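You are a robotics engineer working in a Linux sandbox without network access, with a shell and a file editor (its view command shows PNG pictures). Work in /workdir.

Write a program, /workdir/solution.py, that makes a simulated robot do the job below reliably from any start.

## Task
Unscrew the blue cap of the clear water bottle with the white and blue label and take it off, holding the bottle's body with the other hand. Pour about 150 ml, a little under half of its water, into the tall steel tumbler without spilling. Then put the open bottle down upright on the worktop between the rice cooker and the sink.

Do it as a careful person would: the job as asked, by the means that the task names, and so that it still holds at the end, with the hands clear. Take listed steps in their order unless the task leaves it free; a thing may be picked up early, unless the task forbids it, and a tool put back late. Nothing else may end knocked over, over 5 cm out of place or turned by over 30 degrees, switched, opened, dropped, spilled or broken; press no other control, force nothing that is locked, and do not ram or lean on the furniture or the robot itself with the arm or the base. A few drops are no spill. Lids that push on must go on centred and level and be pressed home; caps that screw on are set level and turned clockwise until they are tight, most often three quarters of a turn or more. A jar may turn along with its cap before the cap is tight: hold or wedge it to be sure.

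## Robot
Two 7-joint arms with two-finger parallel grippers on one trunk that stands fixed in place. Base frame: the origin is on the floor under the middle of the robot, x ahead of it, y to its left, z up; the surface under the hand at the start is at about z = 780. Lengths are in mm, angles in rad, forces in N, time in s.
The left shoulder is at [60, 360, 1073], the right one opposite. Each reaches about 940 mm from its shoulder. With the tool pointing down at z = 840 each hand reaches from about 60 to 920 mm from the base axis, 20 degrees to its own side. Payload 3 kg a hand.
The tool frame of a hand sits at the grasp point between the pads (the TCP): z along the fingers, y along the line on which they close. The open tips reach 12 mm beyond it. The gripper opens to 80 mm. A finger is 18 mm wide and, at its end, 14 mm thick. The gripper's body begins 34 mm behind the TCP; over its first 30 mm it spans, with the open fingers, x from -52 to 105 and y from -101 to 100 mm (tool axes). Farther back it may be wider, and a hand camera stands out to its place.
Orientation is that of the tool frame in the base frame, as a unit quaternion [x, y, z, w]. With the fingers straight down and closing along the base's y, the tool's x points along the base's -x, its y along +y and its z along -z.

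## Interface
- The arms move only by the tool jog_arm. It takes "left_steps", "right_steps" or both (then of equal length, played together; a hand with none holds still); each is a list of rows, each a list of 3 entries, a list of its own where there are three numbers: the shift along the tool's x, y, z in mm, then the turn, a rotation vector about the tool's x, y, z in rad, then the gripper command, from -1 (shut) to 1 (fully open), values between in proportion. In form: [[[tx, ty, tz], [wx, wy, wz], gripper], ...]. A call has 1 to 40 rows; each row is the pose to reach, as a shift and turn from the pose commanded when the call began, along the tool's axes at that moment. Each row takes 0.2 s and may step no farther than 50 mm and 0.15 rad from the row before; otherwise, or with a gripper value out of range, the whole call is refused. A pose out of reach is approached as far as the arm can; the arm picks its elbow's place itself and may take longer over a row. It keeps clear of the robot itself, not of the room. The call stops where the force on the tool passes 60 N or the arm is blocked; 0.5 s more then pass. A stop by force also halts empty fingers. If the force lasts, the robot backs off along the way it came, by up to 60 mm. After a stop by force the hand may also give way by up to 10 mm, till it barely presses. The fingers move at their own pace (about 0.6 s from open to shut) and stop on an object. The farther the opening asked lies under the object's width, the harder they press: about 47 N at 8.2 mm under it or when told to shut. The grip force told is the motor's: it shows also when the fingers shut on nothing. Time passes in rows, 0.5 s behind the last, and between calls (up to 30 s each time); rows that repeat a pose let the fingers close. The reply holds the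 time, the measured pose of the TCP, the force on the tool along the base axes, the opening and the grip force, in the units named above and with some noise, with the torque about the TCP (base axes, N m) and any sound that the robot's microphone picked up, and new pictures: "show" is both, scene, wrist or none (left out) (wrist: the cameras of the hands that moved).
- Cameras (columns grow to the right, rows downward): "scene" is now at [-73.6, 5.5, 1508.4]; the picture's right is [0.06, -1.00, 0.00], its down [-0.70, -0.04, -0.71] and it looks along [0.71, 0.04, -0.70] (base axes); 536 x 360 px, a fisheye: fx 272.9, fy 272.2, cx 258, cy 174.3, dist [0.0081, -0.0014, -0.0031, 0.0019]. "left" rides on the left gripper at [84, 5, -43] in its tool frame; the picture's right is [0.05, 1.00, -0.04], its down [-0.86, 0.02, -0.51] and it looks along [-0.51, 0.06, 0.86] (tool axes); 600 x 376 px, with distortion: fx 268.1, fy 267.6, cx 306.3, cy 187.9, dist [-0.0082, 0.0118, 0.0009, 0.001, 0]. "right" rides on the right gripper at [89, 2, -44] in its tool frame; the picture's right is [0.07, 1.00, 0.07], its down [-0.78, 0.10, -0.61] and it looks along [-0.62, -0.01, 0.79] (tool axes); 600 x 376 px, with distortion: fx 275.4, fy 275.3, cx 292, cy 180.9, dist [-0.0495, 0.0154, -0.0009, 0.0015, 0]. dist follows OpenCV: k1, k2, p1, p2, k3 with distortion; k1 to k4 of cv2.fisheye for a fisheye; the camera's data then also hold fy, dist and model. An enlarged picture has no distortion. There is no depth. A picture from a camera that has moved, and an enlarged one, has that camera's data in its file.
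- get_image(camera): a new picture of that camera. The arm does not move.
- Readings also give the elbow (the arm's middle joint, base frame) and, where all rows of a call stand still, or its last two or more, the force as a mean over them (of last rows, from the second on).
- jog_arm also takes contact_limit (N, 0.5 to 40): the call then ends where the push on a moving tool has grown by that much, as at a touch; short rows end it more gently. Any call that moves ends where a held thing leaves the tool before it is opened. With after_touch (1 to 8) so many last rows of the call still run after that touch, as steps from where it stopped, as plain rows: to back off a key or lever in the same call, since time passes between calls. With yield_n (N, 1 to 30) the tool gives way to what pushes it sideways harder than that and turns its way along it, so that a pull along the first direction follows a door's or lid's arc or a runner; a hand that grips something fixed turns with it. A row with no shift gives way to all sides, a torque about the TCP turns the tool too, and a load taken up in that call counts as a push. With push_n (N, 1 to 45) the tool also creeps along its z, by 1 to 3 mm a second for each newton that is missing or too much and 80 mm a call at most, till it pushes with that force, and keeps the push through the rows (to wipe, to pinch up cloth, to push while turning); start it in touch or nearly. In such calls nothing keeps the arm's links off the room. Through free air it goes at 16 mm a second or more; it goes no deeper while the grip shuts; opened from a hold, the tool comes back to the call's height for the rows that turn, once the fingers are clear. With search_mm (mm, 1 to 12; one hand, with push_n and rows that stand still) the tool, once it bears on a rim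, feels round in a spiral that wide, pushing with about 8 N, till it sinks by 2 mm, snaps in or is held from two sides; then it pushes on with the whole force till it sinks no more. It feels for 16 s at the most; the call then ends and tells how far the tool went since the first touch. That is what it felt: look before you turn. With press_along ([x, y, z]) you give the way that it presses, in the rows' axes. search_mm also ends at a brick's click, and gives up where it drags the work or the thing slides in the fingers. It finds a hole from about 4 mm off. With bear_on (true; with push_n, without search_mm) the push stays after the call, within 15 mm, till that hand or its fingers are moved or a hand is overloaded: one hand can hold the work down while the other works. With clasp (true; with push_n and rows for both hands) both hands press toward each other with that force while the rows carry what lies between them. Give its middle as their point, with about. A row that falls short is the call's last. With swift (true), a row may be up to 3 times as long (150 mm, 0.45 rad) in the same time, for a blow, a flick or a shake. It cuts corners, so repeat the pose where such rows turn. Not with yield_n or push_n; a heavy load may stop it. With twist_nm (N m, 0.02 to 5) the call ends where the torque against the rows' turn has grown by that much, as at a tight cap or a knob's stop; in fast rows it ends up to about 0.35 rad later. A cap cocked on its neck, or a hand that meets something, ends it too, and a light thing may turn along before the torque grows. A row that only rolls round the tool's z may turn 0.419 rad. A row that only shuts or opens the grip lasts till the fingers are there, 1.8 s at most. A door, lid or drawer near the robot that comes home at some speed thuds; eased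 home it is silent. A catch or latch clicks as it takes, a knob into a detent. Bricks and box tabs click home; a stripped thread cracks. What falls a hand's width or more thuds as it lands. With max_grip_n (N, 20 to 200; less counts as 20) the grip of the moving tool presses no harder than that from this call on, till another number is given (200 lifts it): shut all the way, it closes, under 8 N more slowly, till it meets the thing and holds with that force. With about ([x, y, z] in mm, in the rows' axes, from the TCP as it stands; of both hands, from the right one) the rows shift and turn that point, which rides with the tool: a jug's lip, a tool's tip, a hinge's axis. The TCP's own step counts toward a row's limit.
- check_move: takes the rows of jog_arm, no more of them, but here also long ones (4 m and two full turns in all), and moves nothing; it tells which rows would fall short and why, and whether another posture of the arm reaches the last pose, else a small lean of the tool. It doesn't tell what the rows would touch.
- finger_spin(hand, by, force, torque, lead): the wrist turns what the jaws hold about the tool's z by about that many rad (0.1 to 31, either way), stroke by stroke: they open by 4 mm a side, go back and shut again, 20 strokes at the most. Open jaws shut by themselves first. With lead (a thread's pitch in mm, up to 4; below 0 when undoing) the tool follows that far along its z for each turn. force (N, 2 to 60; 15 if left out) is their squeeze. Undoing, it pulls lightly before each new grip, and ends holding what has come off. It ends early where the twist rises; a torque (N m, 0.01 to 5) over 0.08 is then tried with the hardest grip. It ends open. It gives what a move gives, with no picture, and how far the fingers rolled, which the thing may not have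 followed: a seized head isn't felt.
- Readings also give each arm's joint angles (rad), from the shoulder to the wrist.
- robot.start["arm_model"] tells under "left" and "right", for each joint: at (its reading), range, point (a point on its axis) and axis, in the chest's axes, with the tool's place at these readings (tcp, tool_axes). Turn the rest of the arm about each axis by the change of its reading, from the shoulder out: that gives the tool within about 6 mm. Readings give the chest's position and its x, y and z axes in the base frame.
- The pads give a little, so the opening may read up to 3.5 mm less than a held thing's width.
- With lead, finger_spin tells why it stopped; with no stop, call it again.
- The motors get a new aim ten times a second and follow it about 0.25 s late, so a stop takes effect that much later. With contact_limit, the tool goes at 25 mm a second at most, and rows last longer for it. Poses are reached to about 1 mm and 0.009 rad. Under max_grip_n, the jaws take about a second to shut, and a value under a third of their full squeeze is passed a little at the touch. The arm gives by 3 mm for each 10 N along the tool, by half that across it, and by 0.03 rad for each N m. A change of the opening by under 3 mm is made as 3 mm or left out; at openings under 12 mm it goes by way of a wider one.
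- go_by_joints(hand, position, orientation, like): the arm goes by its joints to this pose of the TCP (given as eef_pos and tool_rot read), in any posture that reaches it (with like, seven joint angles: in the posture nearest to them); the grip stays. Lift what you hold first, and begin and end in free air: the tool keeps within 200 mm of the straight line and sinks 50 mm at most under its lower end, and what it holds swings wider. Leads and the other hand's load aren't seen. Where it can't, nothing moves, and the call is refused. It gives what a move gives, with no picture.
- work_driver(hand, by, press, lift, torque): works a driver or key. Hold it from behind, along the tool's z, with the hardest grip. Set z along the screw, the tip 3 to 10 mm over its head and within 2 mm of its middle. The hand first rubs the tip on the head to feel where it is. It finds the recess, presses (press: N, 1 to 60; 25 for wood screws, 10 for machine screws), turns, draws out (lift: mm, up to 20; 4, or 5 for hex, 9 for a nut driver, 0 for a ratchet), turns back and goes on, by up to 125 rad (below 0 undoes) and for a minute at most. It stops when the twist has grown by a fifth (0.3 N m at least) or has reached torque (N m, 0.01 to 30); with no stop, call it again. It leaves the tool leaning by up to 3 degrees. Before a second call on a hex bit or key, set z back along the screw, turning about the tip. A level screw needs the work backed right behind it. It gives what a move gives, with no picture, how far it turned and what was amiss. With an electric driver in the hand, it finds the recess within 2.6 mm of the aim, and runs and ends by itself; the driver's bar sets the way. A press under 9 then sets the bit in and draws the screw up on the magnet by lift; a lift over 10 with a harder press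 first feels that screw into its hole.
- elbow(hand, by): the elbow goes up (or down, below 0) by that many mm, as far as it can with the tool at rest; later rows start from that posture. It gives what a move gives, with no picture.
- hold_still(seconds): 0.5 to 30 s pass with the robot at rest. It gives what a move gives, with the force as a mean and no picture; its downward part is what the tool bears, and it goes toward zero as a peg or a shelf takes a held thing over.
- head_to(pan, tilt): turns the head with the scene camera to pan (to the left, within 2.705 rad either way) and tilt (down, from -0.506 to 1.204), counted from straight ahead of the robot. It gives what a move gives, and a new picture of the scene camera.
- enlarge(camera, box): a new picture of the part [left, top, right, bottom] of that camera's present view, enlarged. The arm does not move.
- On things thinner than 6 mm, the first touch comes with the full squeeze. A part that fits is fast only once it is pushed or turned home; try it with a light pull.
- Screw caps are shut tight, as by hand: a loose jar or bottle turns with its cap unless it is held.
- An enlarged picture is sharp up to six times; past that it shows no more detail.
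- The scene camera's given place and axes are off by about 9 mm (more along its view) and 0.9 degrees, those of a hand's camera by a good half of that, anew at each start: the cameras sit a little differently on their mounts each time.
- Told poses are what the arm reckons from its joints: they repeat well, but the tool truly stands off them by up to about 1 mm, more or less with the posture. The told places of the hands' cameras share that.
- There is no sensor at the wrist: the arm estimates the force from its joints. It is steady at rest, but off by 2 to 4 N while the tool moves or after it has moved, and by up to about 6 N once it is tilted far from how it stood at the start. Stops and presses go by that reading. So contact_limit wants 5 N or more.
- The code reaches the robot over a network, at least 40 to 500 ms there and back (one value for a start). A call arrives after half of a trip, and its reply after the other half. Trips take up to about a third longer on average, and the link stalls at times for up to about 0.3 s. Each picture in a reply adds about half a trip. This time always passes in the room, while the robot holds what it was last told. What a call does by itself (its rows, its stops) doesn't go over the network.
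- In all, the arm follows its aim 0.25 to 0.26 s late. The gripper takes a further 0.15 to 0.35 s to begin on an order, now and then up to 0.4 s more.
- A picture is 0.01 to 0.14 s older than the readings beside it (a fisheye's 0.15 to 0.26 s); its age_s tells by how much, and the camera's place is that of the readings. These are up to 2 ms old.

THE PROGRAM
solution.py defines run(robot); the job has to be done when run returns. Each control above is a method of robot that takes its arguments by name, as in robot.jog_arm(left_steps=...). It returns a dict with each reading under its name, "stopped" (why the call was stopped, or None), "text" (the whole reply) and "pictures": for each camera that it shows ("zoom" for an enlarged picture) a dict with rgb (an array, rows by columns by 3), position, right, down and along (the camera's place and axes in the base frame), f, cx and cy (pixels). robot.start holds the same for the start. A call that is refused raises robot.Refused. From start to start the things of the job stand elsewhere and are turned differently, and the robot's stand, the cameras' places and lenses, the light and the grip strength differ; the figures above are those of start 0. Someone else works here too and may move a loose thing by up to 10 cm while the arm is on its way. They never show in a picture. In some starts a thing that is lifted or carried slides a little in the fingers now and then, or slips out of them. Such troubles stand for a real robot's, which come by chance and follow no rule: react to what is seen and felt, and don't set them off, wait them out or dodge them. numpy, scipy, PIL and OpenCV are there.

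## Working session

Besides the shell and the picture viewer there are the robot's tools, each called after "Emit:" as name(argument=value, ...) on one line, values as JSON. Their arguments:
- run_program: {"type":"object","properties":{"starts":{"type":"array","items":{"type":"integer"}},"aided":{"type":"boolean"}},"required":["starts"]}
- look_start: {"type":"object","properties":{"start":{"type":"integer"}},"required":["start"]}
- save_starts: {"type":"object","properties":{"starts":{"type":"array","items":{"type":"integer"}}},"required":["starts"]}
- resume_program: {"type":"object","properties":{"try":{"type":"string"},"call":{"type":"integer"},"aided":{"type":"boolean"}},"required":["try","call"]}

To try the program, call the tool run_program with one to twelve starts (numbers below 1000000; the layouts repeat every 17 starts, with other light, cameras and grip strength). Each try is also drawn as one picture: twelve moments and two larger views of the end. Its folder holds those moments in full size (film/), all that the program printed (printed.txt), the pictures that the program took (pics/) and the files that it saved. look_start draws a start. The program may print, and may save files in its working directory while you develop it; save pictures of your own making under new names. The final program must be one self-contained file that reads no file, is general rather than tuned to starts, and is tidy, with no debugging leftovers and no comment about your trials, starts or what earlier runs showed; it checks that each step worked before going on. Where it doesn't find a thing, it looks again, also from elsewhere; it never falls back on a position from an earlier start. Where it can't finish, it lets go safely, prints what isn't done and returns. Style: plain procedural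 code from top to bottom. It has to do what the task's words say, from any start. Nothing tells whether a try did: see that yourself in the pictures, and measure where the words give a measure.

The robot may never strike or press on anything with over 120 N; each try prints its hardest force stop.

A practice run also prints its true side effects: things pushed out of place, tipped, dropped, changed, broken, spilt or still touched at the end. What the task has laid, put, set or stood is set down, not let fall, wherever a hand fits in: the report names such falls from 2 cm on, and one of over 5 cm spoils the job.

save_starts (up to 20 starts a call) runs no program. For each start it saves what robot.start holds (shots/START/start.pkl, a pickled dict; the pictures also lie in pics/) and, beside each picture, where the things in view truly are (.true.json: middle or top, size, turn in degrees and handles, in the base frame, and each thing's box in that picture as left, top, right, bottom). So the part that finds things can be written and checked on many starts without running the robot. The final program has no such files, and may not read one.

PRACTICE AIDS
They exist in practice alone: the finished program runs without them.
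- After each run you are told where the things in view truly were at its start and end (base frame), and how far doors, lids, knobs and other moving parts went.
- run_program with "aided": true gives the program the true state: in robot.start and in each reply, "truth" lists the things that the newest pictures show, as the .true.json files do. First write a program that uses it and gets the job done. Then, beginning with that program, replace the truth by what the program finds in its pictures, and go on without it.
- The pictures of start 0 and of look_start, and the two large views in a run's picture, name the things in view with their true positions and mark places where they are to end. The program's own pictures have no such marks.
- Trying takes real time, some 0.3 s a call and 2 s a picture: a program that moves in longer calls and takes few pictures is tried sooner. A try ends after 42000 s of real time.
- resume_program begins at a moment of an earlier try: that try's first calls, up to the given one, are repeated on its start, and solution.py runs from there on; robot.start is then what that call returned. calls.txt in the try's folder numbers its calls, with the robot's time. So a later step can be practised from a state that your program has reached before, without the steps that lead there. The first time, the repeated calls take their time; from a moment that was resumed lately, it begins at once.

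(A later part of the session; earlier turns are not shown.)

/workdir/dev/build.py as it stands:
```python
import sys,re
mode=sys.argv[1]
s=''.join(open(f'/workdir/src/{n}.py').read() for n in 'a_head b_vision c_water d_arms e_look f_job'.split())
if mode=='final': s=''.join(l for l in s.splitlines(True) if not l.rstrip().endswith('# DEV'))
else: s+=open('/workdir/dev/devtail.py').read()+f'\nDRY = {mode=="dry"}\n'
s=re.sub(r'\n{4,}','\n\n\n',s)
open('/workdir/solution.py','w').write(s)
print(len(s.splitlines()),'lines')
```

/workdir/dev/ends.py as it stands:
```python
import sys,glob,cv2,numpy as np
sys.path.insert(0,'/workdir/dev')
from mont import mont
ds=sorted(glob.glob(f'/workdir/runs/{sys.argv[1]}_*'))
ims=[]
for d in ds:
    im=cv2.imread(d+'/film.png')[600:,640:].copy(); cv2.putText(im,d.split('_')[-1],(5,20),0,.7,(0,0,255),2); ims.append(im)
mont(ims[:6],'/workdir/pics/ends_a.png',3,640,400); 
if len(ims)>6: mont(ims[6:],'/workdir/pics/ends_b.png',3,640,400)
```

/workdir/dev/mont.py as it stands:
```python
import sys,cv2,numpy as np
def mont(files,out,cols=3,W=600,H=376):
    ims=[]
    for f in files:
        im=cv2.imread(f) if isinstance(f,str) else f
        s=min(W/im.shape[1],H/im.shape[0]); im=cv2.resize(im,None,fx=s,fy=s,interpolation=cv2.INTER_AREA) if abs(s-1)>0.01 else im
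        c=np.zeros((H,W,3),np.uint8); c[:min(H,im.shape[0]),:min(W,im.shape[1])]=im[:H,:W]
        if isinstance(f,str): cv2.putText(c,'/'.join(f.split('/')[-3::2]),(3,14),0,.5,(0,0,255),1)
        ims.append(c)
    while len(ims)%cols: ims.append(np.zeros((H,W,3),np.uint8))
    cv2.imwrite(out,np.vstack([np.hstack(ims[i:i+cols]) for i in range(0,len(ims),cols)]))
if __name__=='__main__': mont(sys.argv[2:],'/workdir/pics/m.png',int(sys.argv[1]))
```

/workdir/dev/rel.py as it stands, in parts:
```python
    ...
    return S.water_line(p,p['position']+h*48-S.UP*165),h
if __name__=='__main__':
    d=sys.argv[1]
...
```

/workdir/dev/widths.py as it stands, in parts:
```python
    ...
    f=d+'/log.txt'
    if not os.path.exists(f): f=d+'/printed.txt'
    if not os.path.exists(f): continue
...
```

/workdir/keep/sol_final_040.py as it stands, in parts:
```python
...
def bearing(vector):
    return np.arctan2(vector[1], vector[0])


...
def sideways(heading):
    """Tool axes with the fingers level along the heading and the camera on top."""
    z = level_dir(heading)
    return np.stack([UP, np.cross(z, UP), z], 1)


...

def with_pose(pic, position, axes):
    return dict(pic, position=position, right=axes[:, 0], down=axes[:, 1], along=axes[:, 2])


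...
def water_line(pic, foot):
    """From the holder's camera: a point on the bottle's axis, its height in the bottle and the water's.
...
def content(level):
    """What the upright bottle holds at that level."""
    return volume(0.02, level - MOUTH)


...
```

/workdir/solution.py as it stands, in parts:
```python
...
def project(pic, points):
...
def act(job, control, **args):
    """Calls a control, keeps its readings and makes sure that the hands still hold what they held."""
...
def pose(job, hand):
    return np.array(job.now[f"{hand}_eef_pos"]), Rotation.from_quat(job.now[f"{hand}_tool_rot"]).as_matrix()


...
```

View /workdir/pics/m.png

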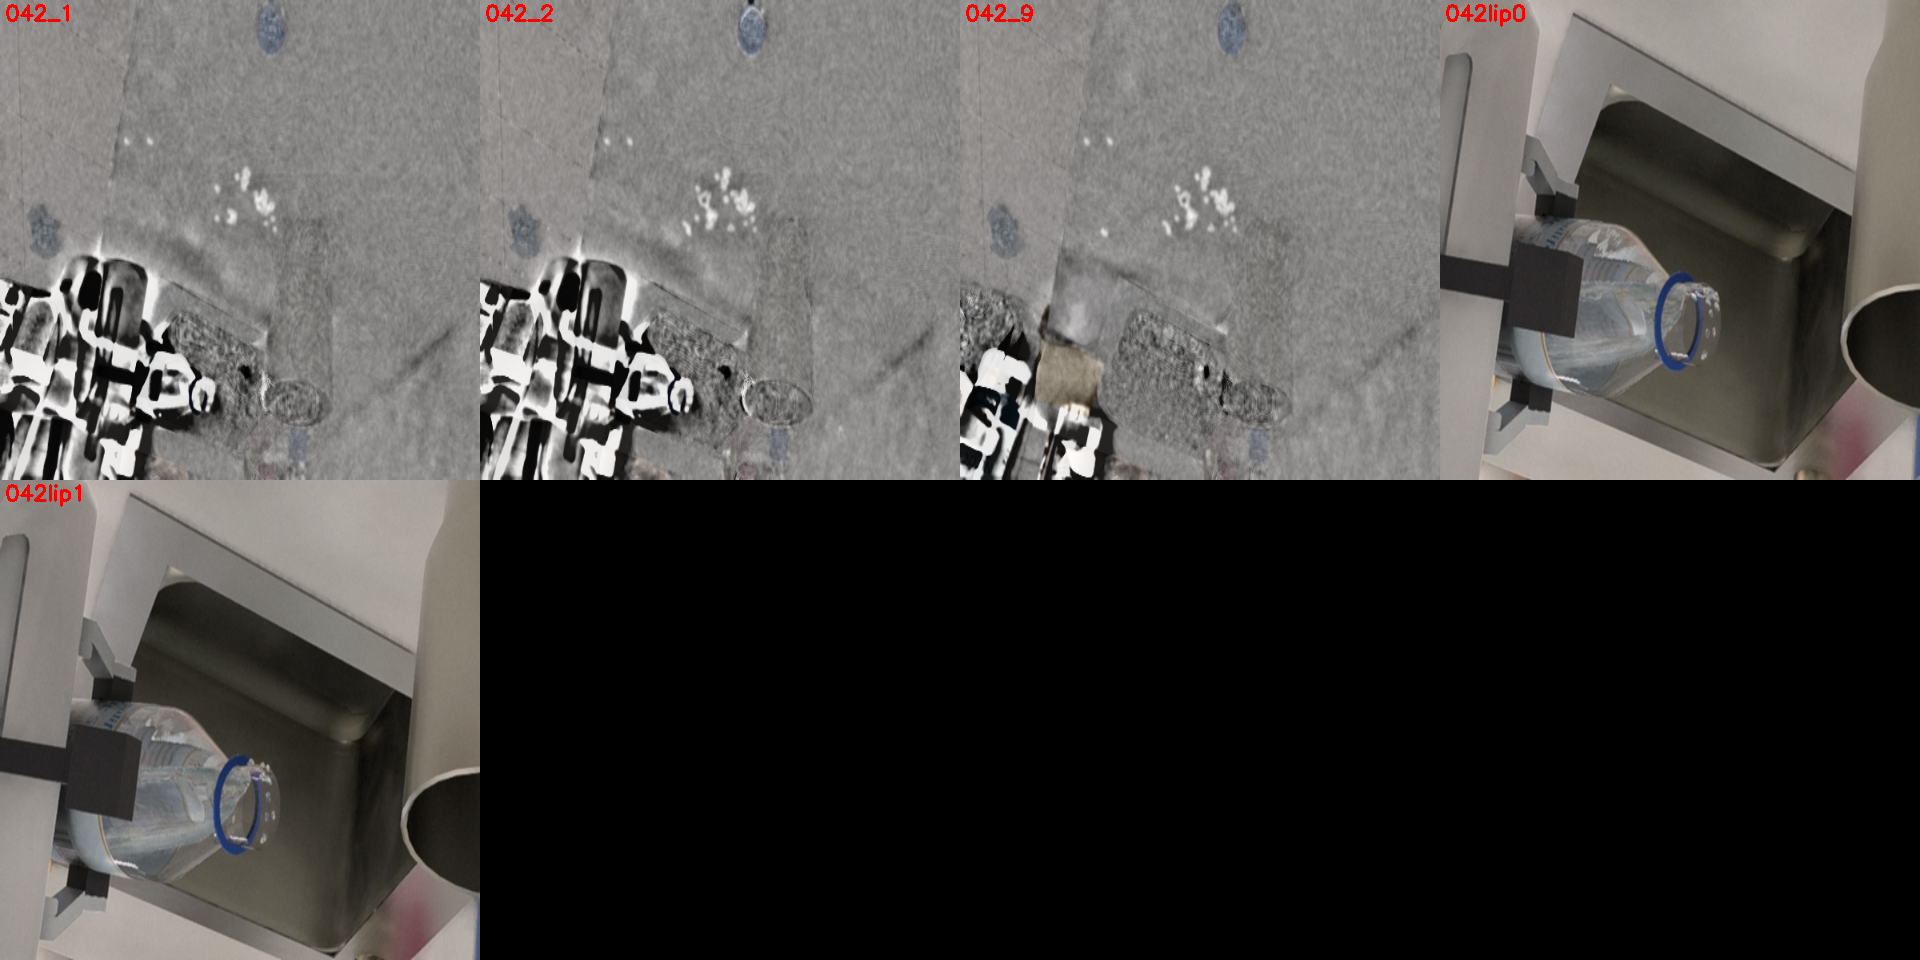

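```bash
cd /workdir && cat src/{a_head,b_vision,c_water,d_arms,e_look,f_job}.py - > solution.py <<'E'

def run(robot):
    job = SimpleNamespace(robot=robot, now=dict(robot.start), held={})
    r = act(job, 'get_image', camera='right')
    p, R = pose(job, 'right')
    print(p, job.now['right_grip_width'], job.now['right_gripper_force'])
    for t in r['truth']:
        if 'cap' in t['name']: print(t, 'in tool', (np.array(t['centre']) - p) @ R)
    u = project(r['pictures']['right'], p)
    z = act(job, 'enlarge', camera='right', box=[int(u[0] - 110), int(u[1] - 100), int(u[0] + 110), min(int(u[1] + 60), 376)])
    cv2.imwrite('x_cap.png', np.asarray(z['pictures']['zoom']['rgb'])[..., ::-1])
E
```

```text
(no output)
```

Emit:
resume_program(try="040_start413", call=70, aided=true)

```text
start 413: the program ran to its end; ended at 77 s after 2 calls; force stops 0; side effects: water is still touched; water/cap is still touched; picture: runs/043_start413/film.png
truly, at the start (base frame, mm): water bottle middle [693.0, -13.0, 889.0], turned 149.0 degrees; steel tumbler middle [916.0, 128.0, 880.0], turned -145.0 degrees; back worktop top [741.0, 254.0, 785.0], turned -94.0 degrees; water bottle cap middle [693.0, -13.0, 988.0], turned 149.0 degrees
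truly, at the end (base frame, mm): water bottle middle [706.0, 283.0, 889.0], turned 162.0 degrees; steel tumbler middle [916.0, 128.0, 880.0], turned -145.0 degrees; back worktop top [741.0, 254.0, 785.0], turned -94.0 degrees; water bottle cap middle [693.0, -14.0, 1071.0], turned 31.0 degrees; soup pot lid middle [979.0, 471.0, 909.0], turned -122.0 degrees; soup pot middle [979.0, 471.0, 837.0], turned -122.0 degrees; rice cooker cook lever middle [861.0, 644.0, 884.0], slid to -0.0 (shut 0.0, open 16.0)
truly, parts that move: rice cooker cook lever slides from 0 (shut) to 16 (open) mm: -0 at the start, -0 to -0 on the way, -0 at the end
[ 693.4  -13.7 1079.9] 31.8 24.3
{'name': 'water bottle cap', 'centre': [693.0, -14.0, 1071.0], 'size': [33.0, 33.0, 16.0], 'yaw': 31.0, 'tilt': 0, 'foot_top_z': [1063.0, 1080.0]} in tool [0.47645253 0.037817   8.90121131]
```

```bash
cd /workdir; python3 dev/build.py final; cmp solution.py keep/sol_final_040.py && echo same-as-tested
```

```text
1205 lines
same-as-tested
```

View /workdir/runs/043_start413/x_cap.png

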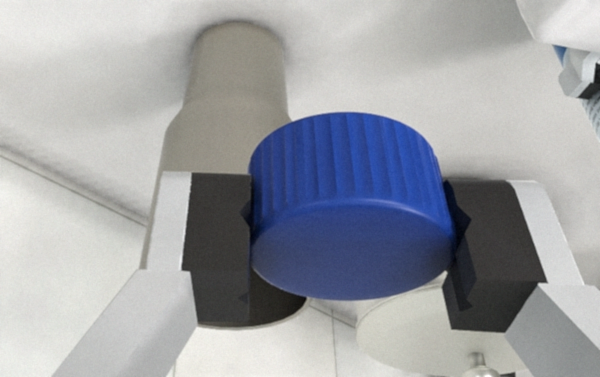

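Emit:
run_program(starts=[420,421,422,423,424,425,426,427,61003,128457,503219,900001])

```text
start 420: the program ran to its end; ended at 150 s after 109 calls; force stops 0; side effects: none; picture: runs/044_start420/film.png
truly, at the start (base frame, mm): water bottle middle [707.0, 43.0, 889.0], turned -2.0 degrees; steel tumbler middle [836.0, 317.0, 881.0], turned 162.0 degrees; back worktop top [700.0, 347.0, 786.0], turned -83.0 degrees; water bottle cap middle [707.0, 43.0, 989.0], turned -2.0 degrees
truly, at the end (base frame, mm): water bottle middle [659.0, 364.0, 889.0], turned 17.0 degrees; steel tumbler middle [836.0, 317.0, 881.0], turned 162.0 degrees; back worktop top [700.0, 347.0, 786.0], turned -83.0 degrees; water bottle cap middle [709.0, -13.0, 793.0], turned -134.0 degrees
truly, parts that move: rice cooker cook lever slides from 0 (shut) to 16 (open) mm: -0 at the start, -0 to -0 on the way, -0 at the end; sink cupboard left door turns from 0 (shut) to 100 (open) degrees: 0 at the start, 0 to 0 on the way, 0 at the end
Done: poured about 136 ml.

start 421: the program ran to its end; ended at 236 s after 143 calls; force stops 0; side effects: none; picture: runs/044_start421/film.png
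truly, at the start (base frame, mm): water bottle middle [705.0, -72.0, 881.0], turned 178.0 degrees; steel tumbler middle [919.0, 59.0, 872.0], turned 28.0 degrees; back worktop top [774.0, 232.0, 777.0], turned -94.0 degrees; water bottle cap middle [705.0, -72.0, 981.0], turned 178.0 degrees
truly, at the end (base frame, mm): water bottle middle [740.0, 264.0, 881.0], turned -168.0 degrees; steel tumbler middle [919.0, 59.0, 872.0], turned 28.0 degrees; back worktop top [774.0, 232.0, 777.0], turned -94.0 degrees; water bottle cap middle [714.0, -110.0, 785.0], turned 49.0 degrees
truly, parts that move: rice cooker cook lever slides from 0 (shut) to 16 (open) mm: -0 at the start, -0 to -0 on the way, -0 at the end
Trouble: the bottle slid in the fingers.
Trouble: the cap slipped out of the fingers.
Done: poured about 145 ml.

start 422: the program ran to its end; ended at 171 s after 165 calls; force stops 0; side effects: none; picture: runs/044_start422/film.png
truly, at the start (base frame, mm): water bottle middle [626.0, 9.0, 879.0], turned -99.0 degrees; steel tumbler middle [830.0, 145.0, 870.0], turned -110.0 degrees; back worktop top [687.0, 299.0, 775.0], turned -85.0 degrees; water bottle cap middle [626.0, 9.0, 979.0], turned -99.0 degrees
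truly, at the end (base frame, mm): water bottle middle [641.0, 330.0, 879.0], turned -74.0 degrees; steel tumbler middle [830.0, 145.0, 870.0], turned -110.0 degrees; back worktop top [687.0, 299.0, 775.0], turned -85.0 degrees; water bottle cap middle [661.0, 8.0, 783.0], turned -47.0 degrees
truly, parts that move: rice cooker cook lever slides from 0 (shut) to 16 (open) mm: -0 at the start, -0 to -0 on the way, -0 at the end; sink cupboard left door turns from 0 (shut) to 100 (open) degrees: 0 at the start, 0 to 0 on the way, 0 at the end
Trouble: the bottle slipped out of the fingers.
Trouble: the bottle slid in the fingers.
Done: poured about 142 ml.

start 423: the program ran to its end; ended at 282 s after 165 calls; force stops 0; side effects: none; picture: runs/044_start423/film.png
truly, at the start (base frame, mm): water bottle middle [737.0, -71.0, 876.0], turned 12.0 degrees; steel tumbler middle [874.0, 143.0, 868.0], turned -20.0 degrees; back worktop top [748.0, 216.0, 773.0], turned -95.0 degrees; water bottle cap middle [737.0, -71.0, 976.0], turned 12.0 degrees
truly, at the end (base frame, mm): water bottle middle [713.0, 242.0, 876.0], turned 13.0 degrees; steel tumbler middle [874.0, 143.0, 868.0], turned -20.0 degrees; back worktop top [748.0, 216.0, 773.0], turned -95.0 degrees; water bottle cap middle [683.0, -114.0, 780.0], turned -118.0 degrees
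truly, parts that move: rice cooker cook lever slides from 0 (shut) to 16 (open) mm: -0 at the start, -0 to -0 on the way, -0 at the end; sink cupboard left door turns from 0 (shut) to 100 (open) degrees: 0 at the start, 0 to 0 on the way, 0 at the end
Trouble: the bottle slid in the fingers.
Trouble: the bottle slid in the fingers.
Done: poured about 153 ml.

start 424: the program ran to its end; ended at 147 s after 107 calls; force stops 0; side effects: none; picture: runs/044_start424/film.png
truly, at the start (base frame, mm): water bottle middle [693.0, -85.0, 880.0], turned -155.0 degrees; steel tumbler middle [972.0, 137.0, 871.0], turned 13.0 degrees; back worktop top [740.0, 214.0, 776.0], turned -92.0 degrees; water bottle cap middle [693.0, -85.0, 979.0], turned -155.0 degrees
truly, at the end (base frame, mm): water bottle middle [693.0, 228.0, 880.0], turned -143.0 degrees; steel tumbler middle [972.0, 137.0, 871.0], turned 13.0 degrees; back worktop top [740.0, 214.0, 776.0], turned -92.0 degrees; water bottle cap middle [688.0, -102.0, 784.0], turned 73.0 degrees
truly, parts that move: rice cooker cook lever slides from 0 (shut) to 16 (open) mm: -0 at the start, -0 to -0 on the way, -0 at the end; sink cupboard left door turns from 0 (shut) to 100 (open) degrees: 0 at the start, 0 to 0 on the way, 0 at the end
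Done: poured about 145 ml.

start 425: the program ran to its end; ended at 157 s after 111 calls; force stops 0; side effects: none; picture: runs/044_start425/film.png
truly, at the start (base frame, mm): water bottle middle [740.0, -110.0, 884.0], turned -170.0 degrees; steel tumbler middle [877.0, -27.0, 875.0], turned 21.0 degrees; back worktop top [777.0, 165.0, 780.0], turned -97.0 degrees; water bottle cap middle [740.0, -110.0, 984.0], turned -170.0 degrees
truly, at the end (base frame, mm): water bottle middle [670.0, 200.0, 884.0], turned -136.0 degrees; steel tumbler middle [877.0, -27.0, 875.0], turned 21.0 degrees; back worktop top [777.0, 165.0, 780.0], turned -97.0 degrees; water bottle cap middle [750.0, 246.0, 788.0], turned 170.0 degrees; rice cooker cook lever middle [914.0, 550.0, 879.0], slid to -0.0 (shut 0.0, open 16.0); rice cooker lid middle [863.0, 709.0, 999.0], turned to -0.0 degrees (shut 0.0, open 95.0)
truly, parts that move: rice cooker cook lever slides from 0 (shut) to 16 (open) mm: -0 at the start, -0 to -0 on the way, -0 at the end; corner cupboard door turns from 0 (shut) to 100 (open) degrees: 0 at the start, 0 to 0 on the way, 0 at the end; rice cooker lid turns from 0 (shut) to 95 (open) degrees: -0 at the start, -0 to -0 on the way, -0 at the end
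Done: poured about 150 ml.

start 426: the program ran to its end; ended at 191 s after 115 calls; force stops 0; side effects: none; picture: runs/044_start426/film.png
truly, at the start (base frame, mm): water bottle middle [529.0, 468.0, 878.0], turned 75.0 degrees; steel tumbler middle [611.0, 817.0, 869.0], turned 159.0 degrees; back worktop top [347.0, 723.0, 774.0], turned -46.0 degrees; water bottle cap middle [529.0, 468.0, 978.0], turned 75.0 degrees
truly, at the end (base frame, mm): water bottle middle [341.0, 737.0, 878.0], turned 125.0 degrees; steel tumbler middle [611.0, 817.0, 869.0], turned 159.0 degrees; back worktop top [347.0, 723.0, 774.0], turned -46.0 degrees; water bottle cap middle [640.0, 231.0, 782.0], turned -109.0 degrees
truly, parts that move: rice cooker cook lever slides from 0 (shut) to 16 (open) mm: -0 at the start, -0 to -0 on the way, -0 at the end; sink cupboard right door turns from 0 (shut) to 100 (open) degrees: 0 at the start, 0 to 0 on the way, 0 at the end
Done: poured about 149 ml.

start 427: the program ran to its end; ended at 151 s after 111 calls; force stops 0; side effects: none; picture: runs/044_start427/film.png
truly, at the start (base frame, mm): water bottle middle [700.0, -249.0, 890.0], turned 65.0 degrees; steel tumbler middle [925.0, -148.0, 881.0], turned -35.0 degrees; back worktop top [893.0, -40.0, 786.0], turned -128.0 degrees; water bottle cap middle [700.0, -249.0, 990.0], turned 65.0 degrees
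truly, at the end (base frame, mm): water bottle middle [877.0, 5.0, 890.0], turned 89.0 degrees; steel tumbler middle [925.0, -148.0, 881.0], turned -35.0 degrees; back worktop top [893.0, -40.0, 786.0], turned -128.0 degrees; water bottle cap middle [812.0, 66.0, 794.0], turned 41.0 degrees
truly, parts that move: corner cupboard door turns from 0 (shut) to 100 (open) degrees: 0 at the start, 0 to 0 on the way, 0 at the end; rice cooker cook lever slides from 0 (shut) to 16 (open) mm: -0 at the start, -0 to -0 on the way, -0 at the end
Done: poured about 156 ml.

start 61003: the program ran to its end; ended at 142 s after 110 calls; force stops 0; side effects: none; picture: runs/044_start61003/film.png
truly, at the start (base frame, mm): water bottle middle [734.0, -53.0, 881.0], turned -71.0 degrees; steel tumbler middle [966.0, 131.0, 873.0], turned -31.0 degrees; back worktop top [764.0, 236.0, 778.0], turned -94.0 degrees; water bottle cap middle [734.0, -53.0, 981.0], turned -71.0 degrees
truly, at the end (base frame, mm): water bottle middle [724.0, 265.0, 881.0], turned -55.0 degrees; steel tumbler middle [966.0, 131.0, 873.0], turned -31.0 degrees; back worktop top [764.0, 236.0, 778.0], turned -94.0 degrees; water bottle cap middle [709.0, -96.0, 785.0], turned 158.0 degrees
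truly, parts that move: rice cooker cook lever slides from 0 (shut) to 16 (open) mm: -0 at the start, -0 to -0 on the way, -0 at the end; sink cupboard left door turns from 0 (shut) to 100 (open) degrees: 0 at the start, 0 to 0 on the way, 0 at the end
Done: poured about 161 ml.

start 128457: the program ran to its end; ended at 139 s after 110 calls; force stops 0; side effects: none; picture: runs/044_start128457/film.png
truly, at the start (base frame, mm): water bottle middle [693.0, -13.0, 889.0], turned 149.0 degrees; steel tumbler middle [916.0, 128.0, 880.0], turned -145.0 degrees; back worktop top [741.0, 254.0, 785.0], turned -94.0 degrees; water bottle cap middle [693.0, -13.0, 988.0], turned 149.0 degrees
truly, at the end (base frame, mm): water bottle middle [699.0, 258.0, 889.0], turned 161.0 degrees; steel tumbler middle [916.0, 128.0, 880.0], turned -145.0 degrees; back worktop top [741.0, 254.0, 785.0], turned -94.0 degrees; water bottle cap middle [678.0, -73.0, 793.0], turned 16.0 degrees
truly, parts that move: rice cooker cook lever slides from 0 (shut) to 16 (open) mm: -0 at the start, -0 to -0 on the way, -0 at the end; sink cupboard left door turns from 0 (shut) to 100 (open) degrees: 0 at the start, 0 to 0 on the way, 0 at the end
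Done: poured about 155 ml.

start 503219: the program ran to its end; ended at 191 s after 110 calls; force stops 0; side effects: none; picture: runs/044_start503219/film.png
truly, at the start (base frame, mm): water bottle middle [700.0, -249.0, 890.0], turned 65.0 degrees; steel tumbler middle [925.0, -147.0, 881.0], turned -35.0 degrees; back worktop top [893.0, -40.0, 786.0], turned -128.0 degrees; water bottle cap middle [700.0, -249.0, 990.0], turned 65.0 degrees
truly, at the end (base frame, mm): water bottle middle [872.0, 9.0, 890.0], turned 89.0 degrees; steel tumbler middle [925.0, -147.0, 881.0], turned -35.0 degrees; back worktop top [893.0, -40.0, 786.0], turned -128.0 degrees; water bottle cap middle [810.0, 71.0, 794.0], turned 44.0 degrees
truly, parts that move: corner cupboard door turns from 0 (shut) to 100 (open) degrees: 0 at the start, 0 to 0 on the way, 0 at the end; rice cooker cook lever slides from 0 (shut) to 16 (open) mm: -0 at the start, -0 to -0 on the way, -0 at the end
Done: poured about 176 ml.

start 900001: the program ran to its end; ended at 149 s after 110 calls; force stops 0; side effects: none; picture: runs/044_start900001/film.png
truly, at the start (base frame, mm): water bottle middle [692.0, 19.0, 884.0], turned 65.0 degrees; steel tumbler middle [879.0, 114.0, 875.0], turned 23.0 degrees; back worktop top [732.0, 335.0, 780.0], turned -89.0 degrees; water bottle cap middle [692.0, 19.0, 983.0], turned 65.0 degrees
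truly, at the end (base frame, mm): water bottle middle [694.0, 364.0, 884.0], turned 80.0 degrees; steel tumbler middle [879.0, 114.0, 875.0], turned 23.0 degrees; back worktop top [732.0, 335.0, 780.0], turned -89.0 degrees; water bottle cap middle [697.0, 3.0, 788.0], turned -68.0 degrees
truly, parts that move: rice cooker cook lever slides from 0 (shut) to 16 (open) mm: -0 at the start, -0 to -0 on the way, -0 at the end; sink cupboard left door turns from 0 (shut) to 100 (open) degrees: 0 at the start, 0 to 0 on the way, 0 at the end
Done: poured about 147 ml.
```

```bash
cd /workdir; python3 dev/ends.py 044; cat > dev/amounts.py <<'E'
import sys,glob,json,cv2,numpy as np,importlib.util
np.set_printoptions(precision=1,suppress=True,linewidth=200)
sp=importlib.util.spec_from_file_location('S','/workdir/keep/sol_final_040.py'); S=importlib.util.module_from_spec(sp); sp.loader.exec_module(S)
def load(f):
    p=json.load(open(f[:-4]+'.json')); p={k:(np.array(v) if isinstance(v,list) else v) for k,v in p.items()}; p['rgb']=cv2.imread(f)[...,::-1]; p['n']=int(f.split('/')[-1][:3]); p['cam']=f.split('_')[-1][:-4]; return p
def one(d):
    st=int(d.split('start')[-1]); holder='right' if st%17 in (0,2) else 'left'
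    P=[load(f) for f in sorted(glob.glob(d+f'/pics/[0-9][0-9][0-9]_{holder}.png'))]
    out=[d.split('/')[-1]+' L%d '%(st%17)+open(d+'/printed.txt').read().strip().replace('\n',' | ')]
    for p in P:
        if not(-0.7<p['along'][2]<-0.4 and p['n']>45): continue
        h=S.bearing(p['along'])+(0.06 if holder=='left' else 0)
        R=S.sideways(h); tcp=p['position']-R@[86,3,-43]
        foot=tcp+R@[-80,0,2.5]
        w=S.water_line(p,foot)
        if w is None: continue
        out.append('   %3d z %.0f pt %s h %s level %s ml %s'%(p['n'],tcp[2],(w[0]-tcp)@R,w[1],w[2],None if w[2] is None else round(S.content(w[2]))))
    return '\n'.join(out)
if __name__=='__main__':
    from multiprocessing import Pool
    ds=[d for r in sys.argv[1:] for d in sorted(glob.glob(f'/workdir/runs/{r}*'))]
    with Pool(4) as pl: print('\n'.join(pl.map(one,ds)))
E
python3 dev/amounts.py 044
```

```text
044_start128457 L5 Done: poured about 155 ml.
    53 z 859 pt [59.  -0.8  7.4] h None level None ml None
    55 z 859 pt [57.7  0.7  9.3] h None level None ml None
    71 z 889 pt [57.6  0.6  9.3] h None level None ml None
    75 z 890 pt [57.6  0.5  9.2] h None level None ml None
    93 z 889 pt [57.7  0.5  9.4] h None level None ml None
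    97 z 1069 pt [57.6  0.8  9. ] h None level None ml None
    98 z 1069 pt [57.6  0.7  9.1] h None level None ml None
   111 z 1068 pt [44.6  0.6 12.2] h 120.0 level 76.75 ml 210
   117 z 1069 pt [44.3  0.5 11.4] h 120.0 level 77.0 ml 211
   122 z 860 pt [46.8  0.3  7.1] h 120.0 level 79.75 ml 219
044_start420 L12 Done: poured about 136 ml.
    52 z 872 pt [43.6 12.6 12. ] h None level None ml None
    54 z 872 pt [42.7 11.9 13. ] h None level None ml None
    71 z 902 pt [42.7 12.1 13. ] h None level None ml None
    75 z 904 pt [42.4 12.1 12.9] h None level None ml None
    93 z 902 pt [42.9 12.2 13.2] h None level None ml None
    97 z 1082 pt [42.8 12.1 13.1] h None level None ml None
    98 z 1082 pt [42.9 12.1 13. ] h None level None ml None
   111 z 1084 pt [30.  12.9 12.9] h 120.0 level 84.0 ml 231
   117 z 1083 pt [30.6 12.8 13.9] h 120.0 level 84.25 ml 231
   122 z 872 pt [31.2 13.3 11.1] h 120.0 level 84.5 ml 232
044_start421 L13 Trouble: the bottle slid in the fingers. | Trouble: the cap slipped out of the fingers. | Done: poured about 145 ml.
    57 z 857 pt [56.8  9.7  1.5] h None level None ml None
    59 z 857 pt [56.1  9.8  2.6] h None level None ml None
    76 z 888 pt [24.9 10.4  2.8] h None level None ml None
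    79 z 888 pt [24.9 10.4  2.8] h None level None ml None
    84 z 888 pt [25.9  9.2  1.1] h None level None ml None
   111 z 856 pt [58.1  9.8  0.3] h None level None ml None
   113 z 856 pt [57.1 10.2  1.5] h None level None ml None
   117 z 886 pt [57.  10.1  1.5] h None level None ml None
   120 z 887 pt [57.2 10.3  1.7] h None level None ml None
   138 z 886 pt [57.   9.9  2. ] h None level None ml None
   141 z 1067 pt [56.8 10.3  1.7] h None level None ml None
   142 z 1067 pt [56.8 10.2  1.6] h None level None ml None
   154 z 1066 pt [44.2 10.8  4. ] h 120.0 level 80.0 ml 219
   160 z 1066 pt [43.8 10.7  3.4] h 120.0 level 80.0 ml 219
   165 z 856 pt [45.7 11.  -0.2] h 120.0 level 82.0 ml 225
044_start422 L14 Trouble: the bottle slipped out of the fingers. | Trouble: the bottle slid in the fingers. | Done: poured about 142 ml.
    53 z 860 pt [49.2 -7.3  2.3] h None level None ml None
    55 z 860 pt [48.8 -7.5  2.3] h None level None ml None
    89 z 861 pt [48.5 -7.1  0.7] h None level None ml None
    91 z 861 pt [48.3 -7.4  1. ] h None level None ml None
    95 z 892 pt [17.1 -7.8  1. ] h None level None ml None
    97 z 892 pt [17.3 -7.8  0.6] h None level None ml None
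   103 z 892 pt [17.6 -8.9  0.4] h None level None ml None
   127 z 860 pt [49.2 -6.4  1.1] h None level None ml None
   129 z 861 pt [48.6 -7.5  1.9] h None level None ml None
   133 z 891 pt [48.6 -7.4  1.8] h None level None ml None
   137 z 892 pt [48.6 -7.6  1.8] h None level None ml None
   156 z 890 pt [48.6 -7.5  1.8] h None level None ml None
   160 z 1070 pt [48.6 -7.5  1.6] h None level None ml None
   161 z 1070 pt [48.5 -7.5  1.8] h None level None ml None
   173 z 1070 pt [36.2 -7.6  2.2] h 120.0 level 81.75 ml 224
   179 z 1070 pt [36.4 -7.4  2.4] h 120.0 level 81.75 ml 224
   184 z 861 pt [36.7 -7.4  1.5] h 120.0 level 82.25 ml 226
044_start423 L15 Trouble: the bottle slid in the fingers. | Trouble: the bottle slid in the fingers. | Done: poured about 153 ml.
    56 z 850 pt [52.3  7.2  4.4] h None level None ml None
    58 z 850 pt [51.   7.6  5.9] h None level None ml None
    75 z 880 pt [20.7  7.7  6.1] h None level None ml None
    78 z 880 pt [20.6  7.7  6.2] h None level None ml None
    84 z 878 pt [24.3  7.3  4.1] h None level None ml None
   107 z 850 pt [52.4  7.4  3.4] h None level None ml None
   109 z 850 pt [51.1  7.6  4.9] h None level None ml None
   113 z 880 pt [51.   7.4  4.9] h None level None ml None
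   117 z 883 pt [18.2  4.3  3. ] h None level None ml None
   122 z 883 pt [19.6  9.3 -0.5] h None level None ml None
   145 z 850 pt [51.8  6.7  2.7] h None level None ml None
   147 z 851 pt [50.5  7.4  4. ] h None level None ml None
   162 z 880 pt [49.1  7.3  4. ] h None level None ml None
   166 z 1062 pt [49.2  7.3  3.9] h None level None ml None
   167 z 1062 pt [49.2  7.3  3.9] h None level None ml None
   179 z 1062 pt [36.1  7.9  7. ] h 120.0 level 78.5 ml 215
   184 z 1062 pt [35.8  8.2  6.3] h 120.0 level 78.5 ml 215
   189 z 852 pt [38.   8.6  1.3] h 120.0 level 81.0 ml 222
044_start424 L16 Done: poured about 145 ml.
    51 z 856 pt [56.4 15.2 -1.3] h None level None ml None
    53 z 856 pt [57.1 13.5 -3.1] h None level None ml None
    69 z 886 pt [57.3 13.2 -2.9] h None level None ml None
    73 z 885 pt [55.3 16.8 -0.1] h None level None ml None
    91 z 886 pt [57.1 13.8 -2.2] h None level None ml None
    95 z 1066 pt [55.3 16.7 -0.2] h None level None ml None
    96 z 1066 pt [55.3 16.8 -0.2] h None level None ml None
   108 z 1066 pt [39.5 17.5  3.4] h 120.0 level 80.5 ml 221
   114 z 1067 pt [39.4 17.4  3.5] h 120.0 level 80.5 ml 221
   119 z 859 pt [41.2 17.9  0.7] h 120.0 level 84.25 ml 231
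044_start425 L0 Done: poured about 150 ml.
    54 z 863 pt [56.5 14.6 -6.8] h None level None ml None
    56 z 863 pt [54.8 16.2 -4.7] h None level None ml None
    60 z 892 pt [54.8 16.2 -4.8] h None level None ml None
    64 z 893 pt [54.8 16.  -5. ] h None level None ml None
    95 z 893 pt [54.6 15.9 -3.6] h None level None ml None
    99 z 1073 pt [54.5 15.9 -4.5] h None level None ml None
   102 z 1073 pt [54.5 15.9 -4.5] h None level None ml None
   113 z 1072 pt [38.9 16.3 -2.1] h 120.0 level 76.25 ml 209
   119 z 1074 pt [32.7 16.4 -2.1] h 120.0 level 76.0 ml 208
   124 z 872 pt [35.6 14.2 -5.9] h 120.0 level 79.25 ml 217
044_start426 L1 Done: poured about 149 ml.
    52 z 861 pt [47.4  8.   3.7] h None level None ml None
    54 z 861 pt [45.5  8.3  5.5] h None level None ml None
    58 z 891 pt [45.5  8.4  5.4] h None level None ml None
    62 z 892 pt [45.5  8.6  5.1] h None level None ml None
    81 z 897 pt [45.2  8.7  5.1] h None level None ml None
    85 z 897 pt [45.3  8.7  5.2] h None level None ml None
   103 z 892 pt [45.   8.5  5.3] h None level None ml None
   107 z 1071 pt [45.4  8.7  5.5] h None level None ml None
   108 z 1071 pt [45.3  8.7  5.5] h None level None ml None
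   121 z 1070 pt [31.3  8.8  8.8] h 120.0 level 76.5 ml 209
   127 z 1070 pt [31.2  9.8  8.5] h 120.0 level 77.0 ml 211
   132 z 862 pt [34.5 11.3  3.9] h 120.0 level 79.75 ml 219
044_start427 L2 Done: poured about 156 ml.
    54 z 871 pt [46.6 -6.6 -2.8] h None level None ml None
    56 z 872 pt [45.3 -7.3 -2. ] h None level None ml None
    60 z 901 pt [45.5 -7.3 -1.8] h None level None ml None
    64 z 902 pt [45.4 -7.4 -2. ] h None level None ml None
    94 z 902 pt [45.4 -7.5 -1.5] h None level None ml None
    98 z 1082 pt [45.5 -7.2 -1.6] h None level None ml None
   101 z 1082 pt [45.6 -7.4 -1.6] h None level None ml None
   112 z 1081 pt [32.4 -7.2  0.9] h 120.0 level 75.5 ml 207
   118 z 1082 pt [32.3 -7.8  0.1] h 120.0 level 75.0 ml 205
   123 z 871 pt [34.8 -7.7 -3.1] h 120.0 level 72.5 ml 198
044_start503219 L2 Done: poured about 176 ml.
    56 z 870 pt [51.6  2.2  9.8] h None level None ml None
    58 z 870 pt [50.6  1.9 10.8] h None level None ml None
    62 z 899 pt [51.2  1.5 10.9] h None level None ml None
    66 z 899 pt [50.9  3.8 11. ] h None level None ml None
    97 z 900 pt [51.3  1.5 11.2] h None level None ml None
   101 z 1080 pt [51.2  1.1 10.2] h None level None ml None
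   104 z 1080 pt [51.3  1.2 10.2] h None level None ml None
   115 z 1079 pt [36.   3.7 17.4] h 120.0 level 68.75 ml 187
   121 z 1080 pt [36.1  3.5 16.3] h 120.0 level 65.0 ml 177
   126 z 870 pt [39.3  4.2 10.8] h 120.0 level 72.75 ml 199
044_start61003 L7 Done: poured about 161 ml.
    53 z 860 pt [49.6  3.3  4. ] h None level None ml None
    55 z 860 pt [47.6  3.3  5.9] h None level None ml None
    71 z 890 pt [47.7  3.2  5.7] h None level None ml None
    75 z 890 pt [47.6  3.2  5.8] h None level None ml None
    93 z 890 pt [47.7  3.3  6. ] h None level None ml None
    97 z 1070 pt [47.6  3.3  5.9] h None level None ml None
    98 z 1070 pt [47.6  3.2  5.8] h None level None ml None
   111 z 1070 pt [34.4  3.2  7.6] h 120.0 level 74.25 ml 203
   117 z 1070 pt [34.5  2.8  7.7] h 120.0 level 73.75 ml 202
   122 z 860 pt [37.5  2.   3.5] h 120.0 level 77.0 ml 211
044_start900001 L4 Done: poured about 147 ml.
    53 z 864 pt [51.2  6.8 -8.9] h None level None ml None
    55 z 865 pt [50.9  6.3 -8.9] h None level None ml None
    71 z 894 pt [50.9  6.3 -8.8] h None level None ml None
    75 z 896 pt [50.9  6.3 -8.9] h None level None ml None
    93 z 895 pt [50.4  6.4 -8.7] h None level None ml None
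    97 z 1076 pt [50.4  6.3 -8.5] h None level None ml None
    98 z 1076 pt [50.4  6.2 -8.5] h None level None ml None
   110 z 1076 pt [37.9  6.  -9.6] h 120.0 level 80.25 ml 220
   116 z 1076 pt [38.2  6.3 -8.7] h 120.0 level 80.0 ml 219
   122 z 869 pt [33.8  6.5 -9.5] h 120.0 level 75.75 ml 207
```

View /workdir/pics/ends_a.png

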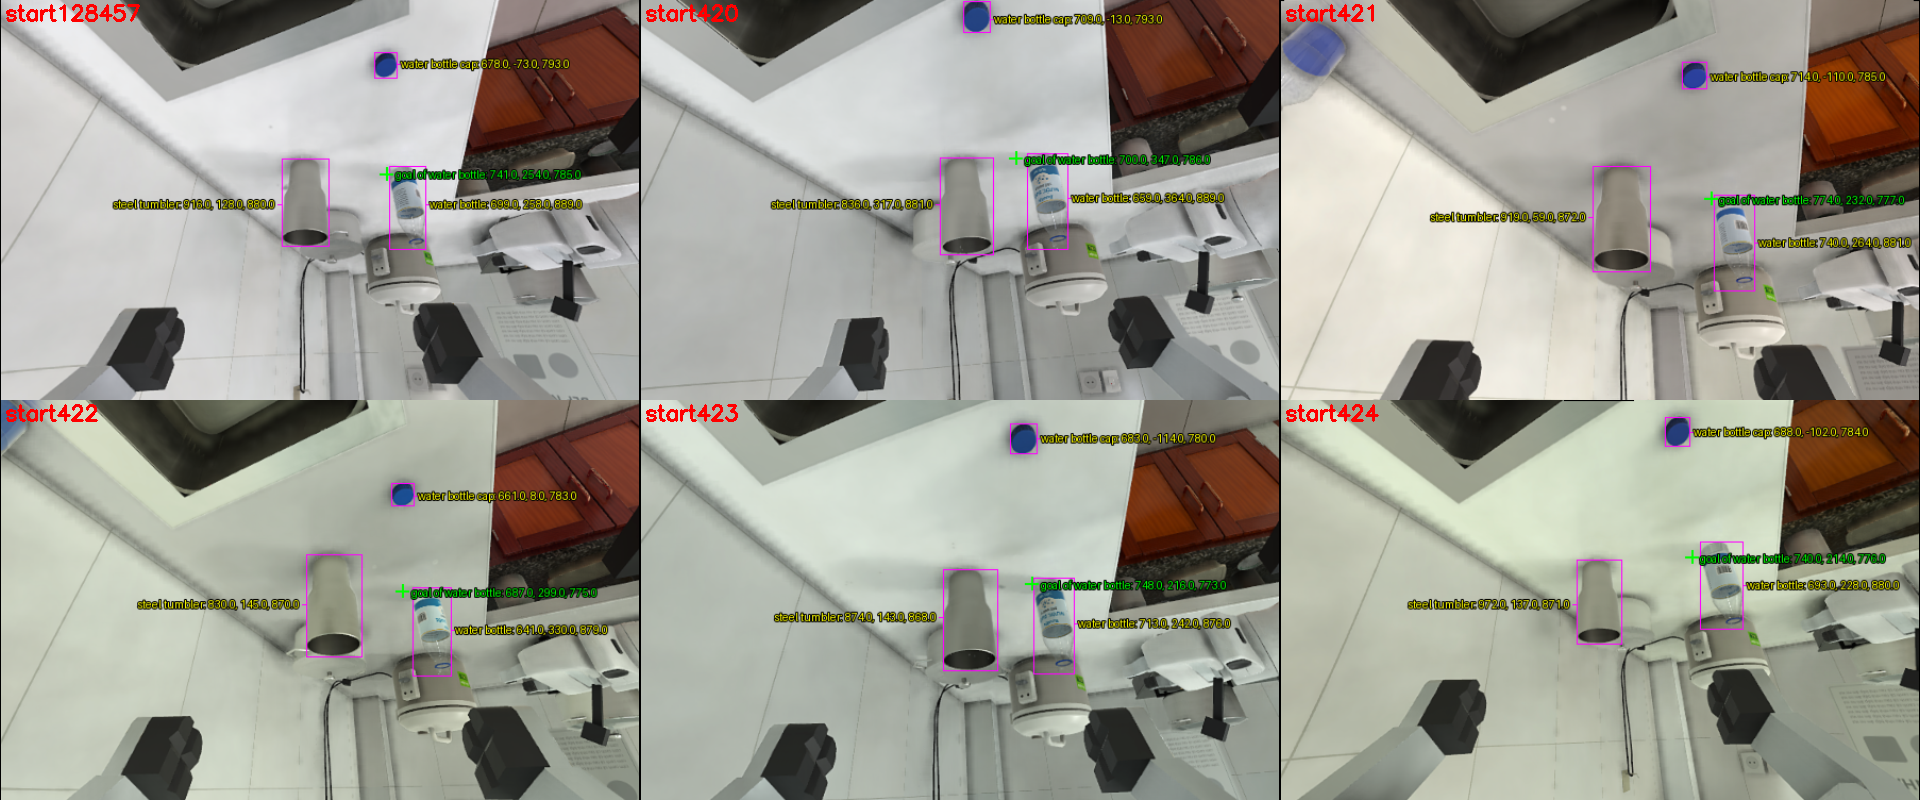

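View /workdir/pics/ends_b.png

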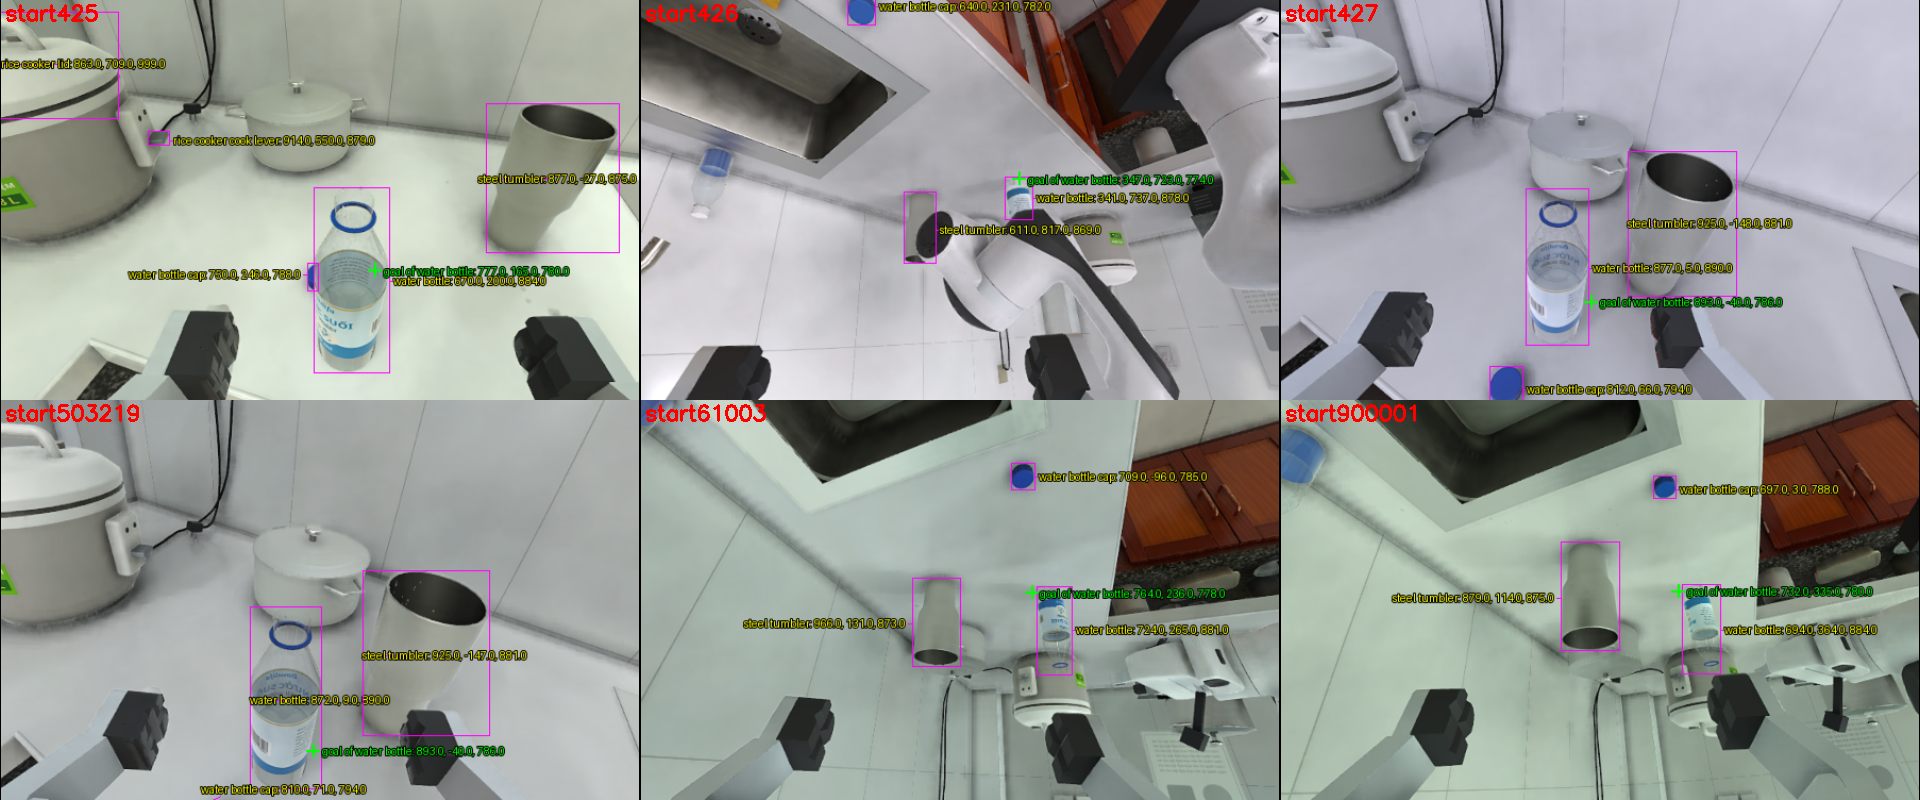

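```bash
cd /workdir && cat > dev/amounts2.py <<'E'
import sys,re; sys.path.insert(0,'/workdir/dev')
from amounts import *
def two(d):
    st=int(d.split('start')[-1]); holder='right' if st%17 in (0,2) else 'left'
    P=[load(f) for f in sorted(glob.glob(d+f'/pics/[0-9][0-9][0-9]_{holder}.png'))]
    W=[]
    for p in P:
        if not(-0.7<p['along'][2]<-0.4 and p['n']>45): continue
        R=S.sideways(S.bearing(p['along'])+(0.06 if holder=='left' else 0)); tcp=p['position']-R@[86,3,-43]
        w=S.water_line(p,tcp+R@[-80,0,2.5])
        if w is not None: W.append(dict(n=p['n'],z=w[0][2],fwd=((w[0]-tcp)@R)[2],side=((w[0]-tcp)@R)[1],level=w[2],hand=tcp[2]))
    post=[w for w in W if w['level'] and w['level']<100]
    pre=[w for w in W if w['n']<post[0]['n']]
    l0=W[0]['level'] or W[0]['z']-post[-1]['z']+120
    printed=int(re.findall(r'about (\d+)',open(d+'/printed.txt').read())[0])
    c=S.content
    return d.split('/')[-1],printed,c(l0),printed+c(post[-2]['level']),c(l0)-c(post[0]['level']),c(l0)-c(post[-1]['level']),post[-2]['fwd']-post[-1]['fwd'],post[0]['fwd']-pre[-1]['fwd'],W[1]['fwd']-W[0]['fwd'],post[-1]['hand']-W[0]['hand'],post[-1]['z']-post[-1]['hand']-post[-2]['z']+post[-2]['hand']
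if __name__=='__main__':
    from multiprocessing import Pool
    ds=[d for r in sys.argv[1:] for d in sorted(glob.glob(f'/workdir/runs/{r}*'))]
    with Pool(4) as pl: R=pl.map(two,ds)
    print('%-18s'%'try',' printed    full fullprg    held    free fwd-rel fwd-pour fwd-grip  hand dz   drop')
    for r in R: print('%-18s'%r[0],''.join('%8.1f'%v for v in r[1:]))
    A=np.array([r[1:] for r in R]); print('%-18s'%'mean',''.join('%8.1f'%v for v in A.mean(0))); print('%-18s'%'sd',''.join('%8.1f'%v for v in A.std(0)))
E
python3 dev/amounts2.py 040 044; python3 dev/mont.py 3 runs/044_start503219/pics/{104,115,121,126}_right.png runs/044_start900001/pics/122_left.png runs/044_start424/pics/119_left.png
```

```text
try                 printed    full fullprg    held    free fwd-rel fwd-pour fwd-grip  hand dz   drop
040_start408          153.0   367.0   363.8   156.2   149.2     3.5     2.8     1.1     0.2     1.8
040_start409          147.0   366.7   365.6   147.4   145.3     0.8     0.6     0.8    -0.2     0.9
040_start410          143.0   367.7   364.4   147.0   139.9     5.1     4.8     0.2     0.8     1.9
040_start411          145.0   366.8   363.6   148.2   142.5     2.9     0.4     1.2     0.0     1.8
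040_start412          143.0   365.0   362.3   146.4   139.4     3.9     1.6     1.5     5.0     3.6
040_start413          152.0   366.1   364.2   151.8   169.4     0.2     2.6     1.0    10.0     0.6
040_start414          142.0   367.3   366.2   142.3   138.1     2.1     1.6     0.8    -0.2     1.2
040_start415          154.0   367.7   364.8   158.3   149.8     4.3     5.9     2.1     3.3     2.5
040_start416          145.0   366.0   365.0   146.0   143.9     1.0     1.0     0.5     0.2     0.5
040_start417          155.0   366.6   358.0   158.0   163.6     0.1     2.0     2.4     0.7     0.5
040_start418          152.0   365.7   364.9   154.2   150.7     2.9     1.2     1.3     3.5     0.6
040_start419          154.0   366.6   365.5   155.8   148.8     4.0     2.2     1.6    -0.1     2.2
044_start128457       155.0   364.9   365.8   154.9   146.4     4.3     3.1     1.9     0.7     2.5
044_start420          136.0   365.8   367.3   135.2   133.8     2.8    -0.1     0.9     0.5     0.6
044_start421          145.0   366.3   364.3   147.0   141.3     3.6     2.3     1.0    -0.9     1.9
044_start422          142.0   366.0   366.2   141.8   140.4     0.9     0.4     0.0     0.6     0.3
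044_start423          153.0   365.6   368.0   150.6   143.5     5.1     3.1     1.4     2.5     2.2
044_start424          145.0   365.6   365.7   145.0   134.3     2.7     3.6    -1.8     3.4     1.8
044_start425          150.0   365.2   358.0   156.5   148.1     3.8     2.4     2.0     9.3     2.9
044_start426          149.0   365.4   359.8   156.1   146.8     4.6     3.3     1.8     1.2     3.3
044_start427          156.0   366.0   361.2   159.5   168.0     3.3     2.5     0.8    -0.1     2.5
044_start503219       176.0   367.1   352.9   179.6   168.3     5.5     7.2     1.0     0.1     3.2
044_start61003        161.0   366.0   362.6   163.0   155.2     4.2     1.8     1.8     0.2     3.0
044_start900001       147.0   367.8   366.3   147.9   160.6     0.9    -1.1    -0.0     4.9    -4.4
mean                  150.0   366.3   363.6   152.0   148.6     3.0     2.3     1.1     1.9     1.6
sd                      7.9     0.8     3.4     8.7    10.3     1.6     1.8     0.9     2.8     1.6
```

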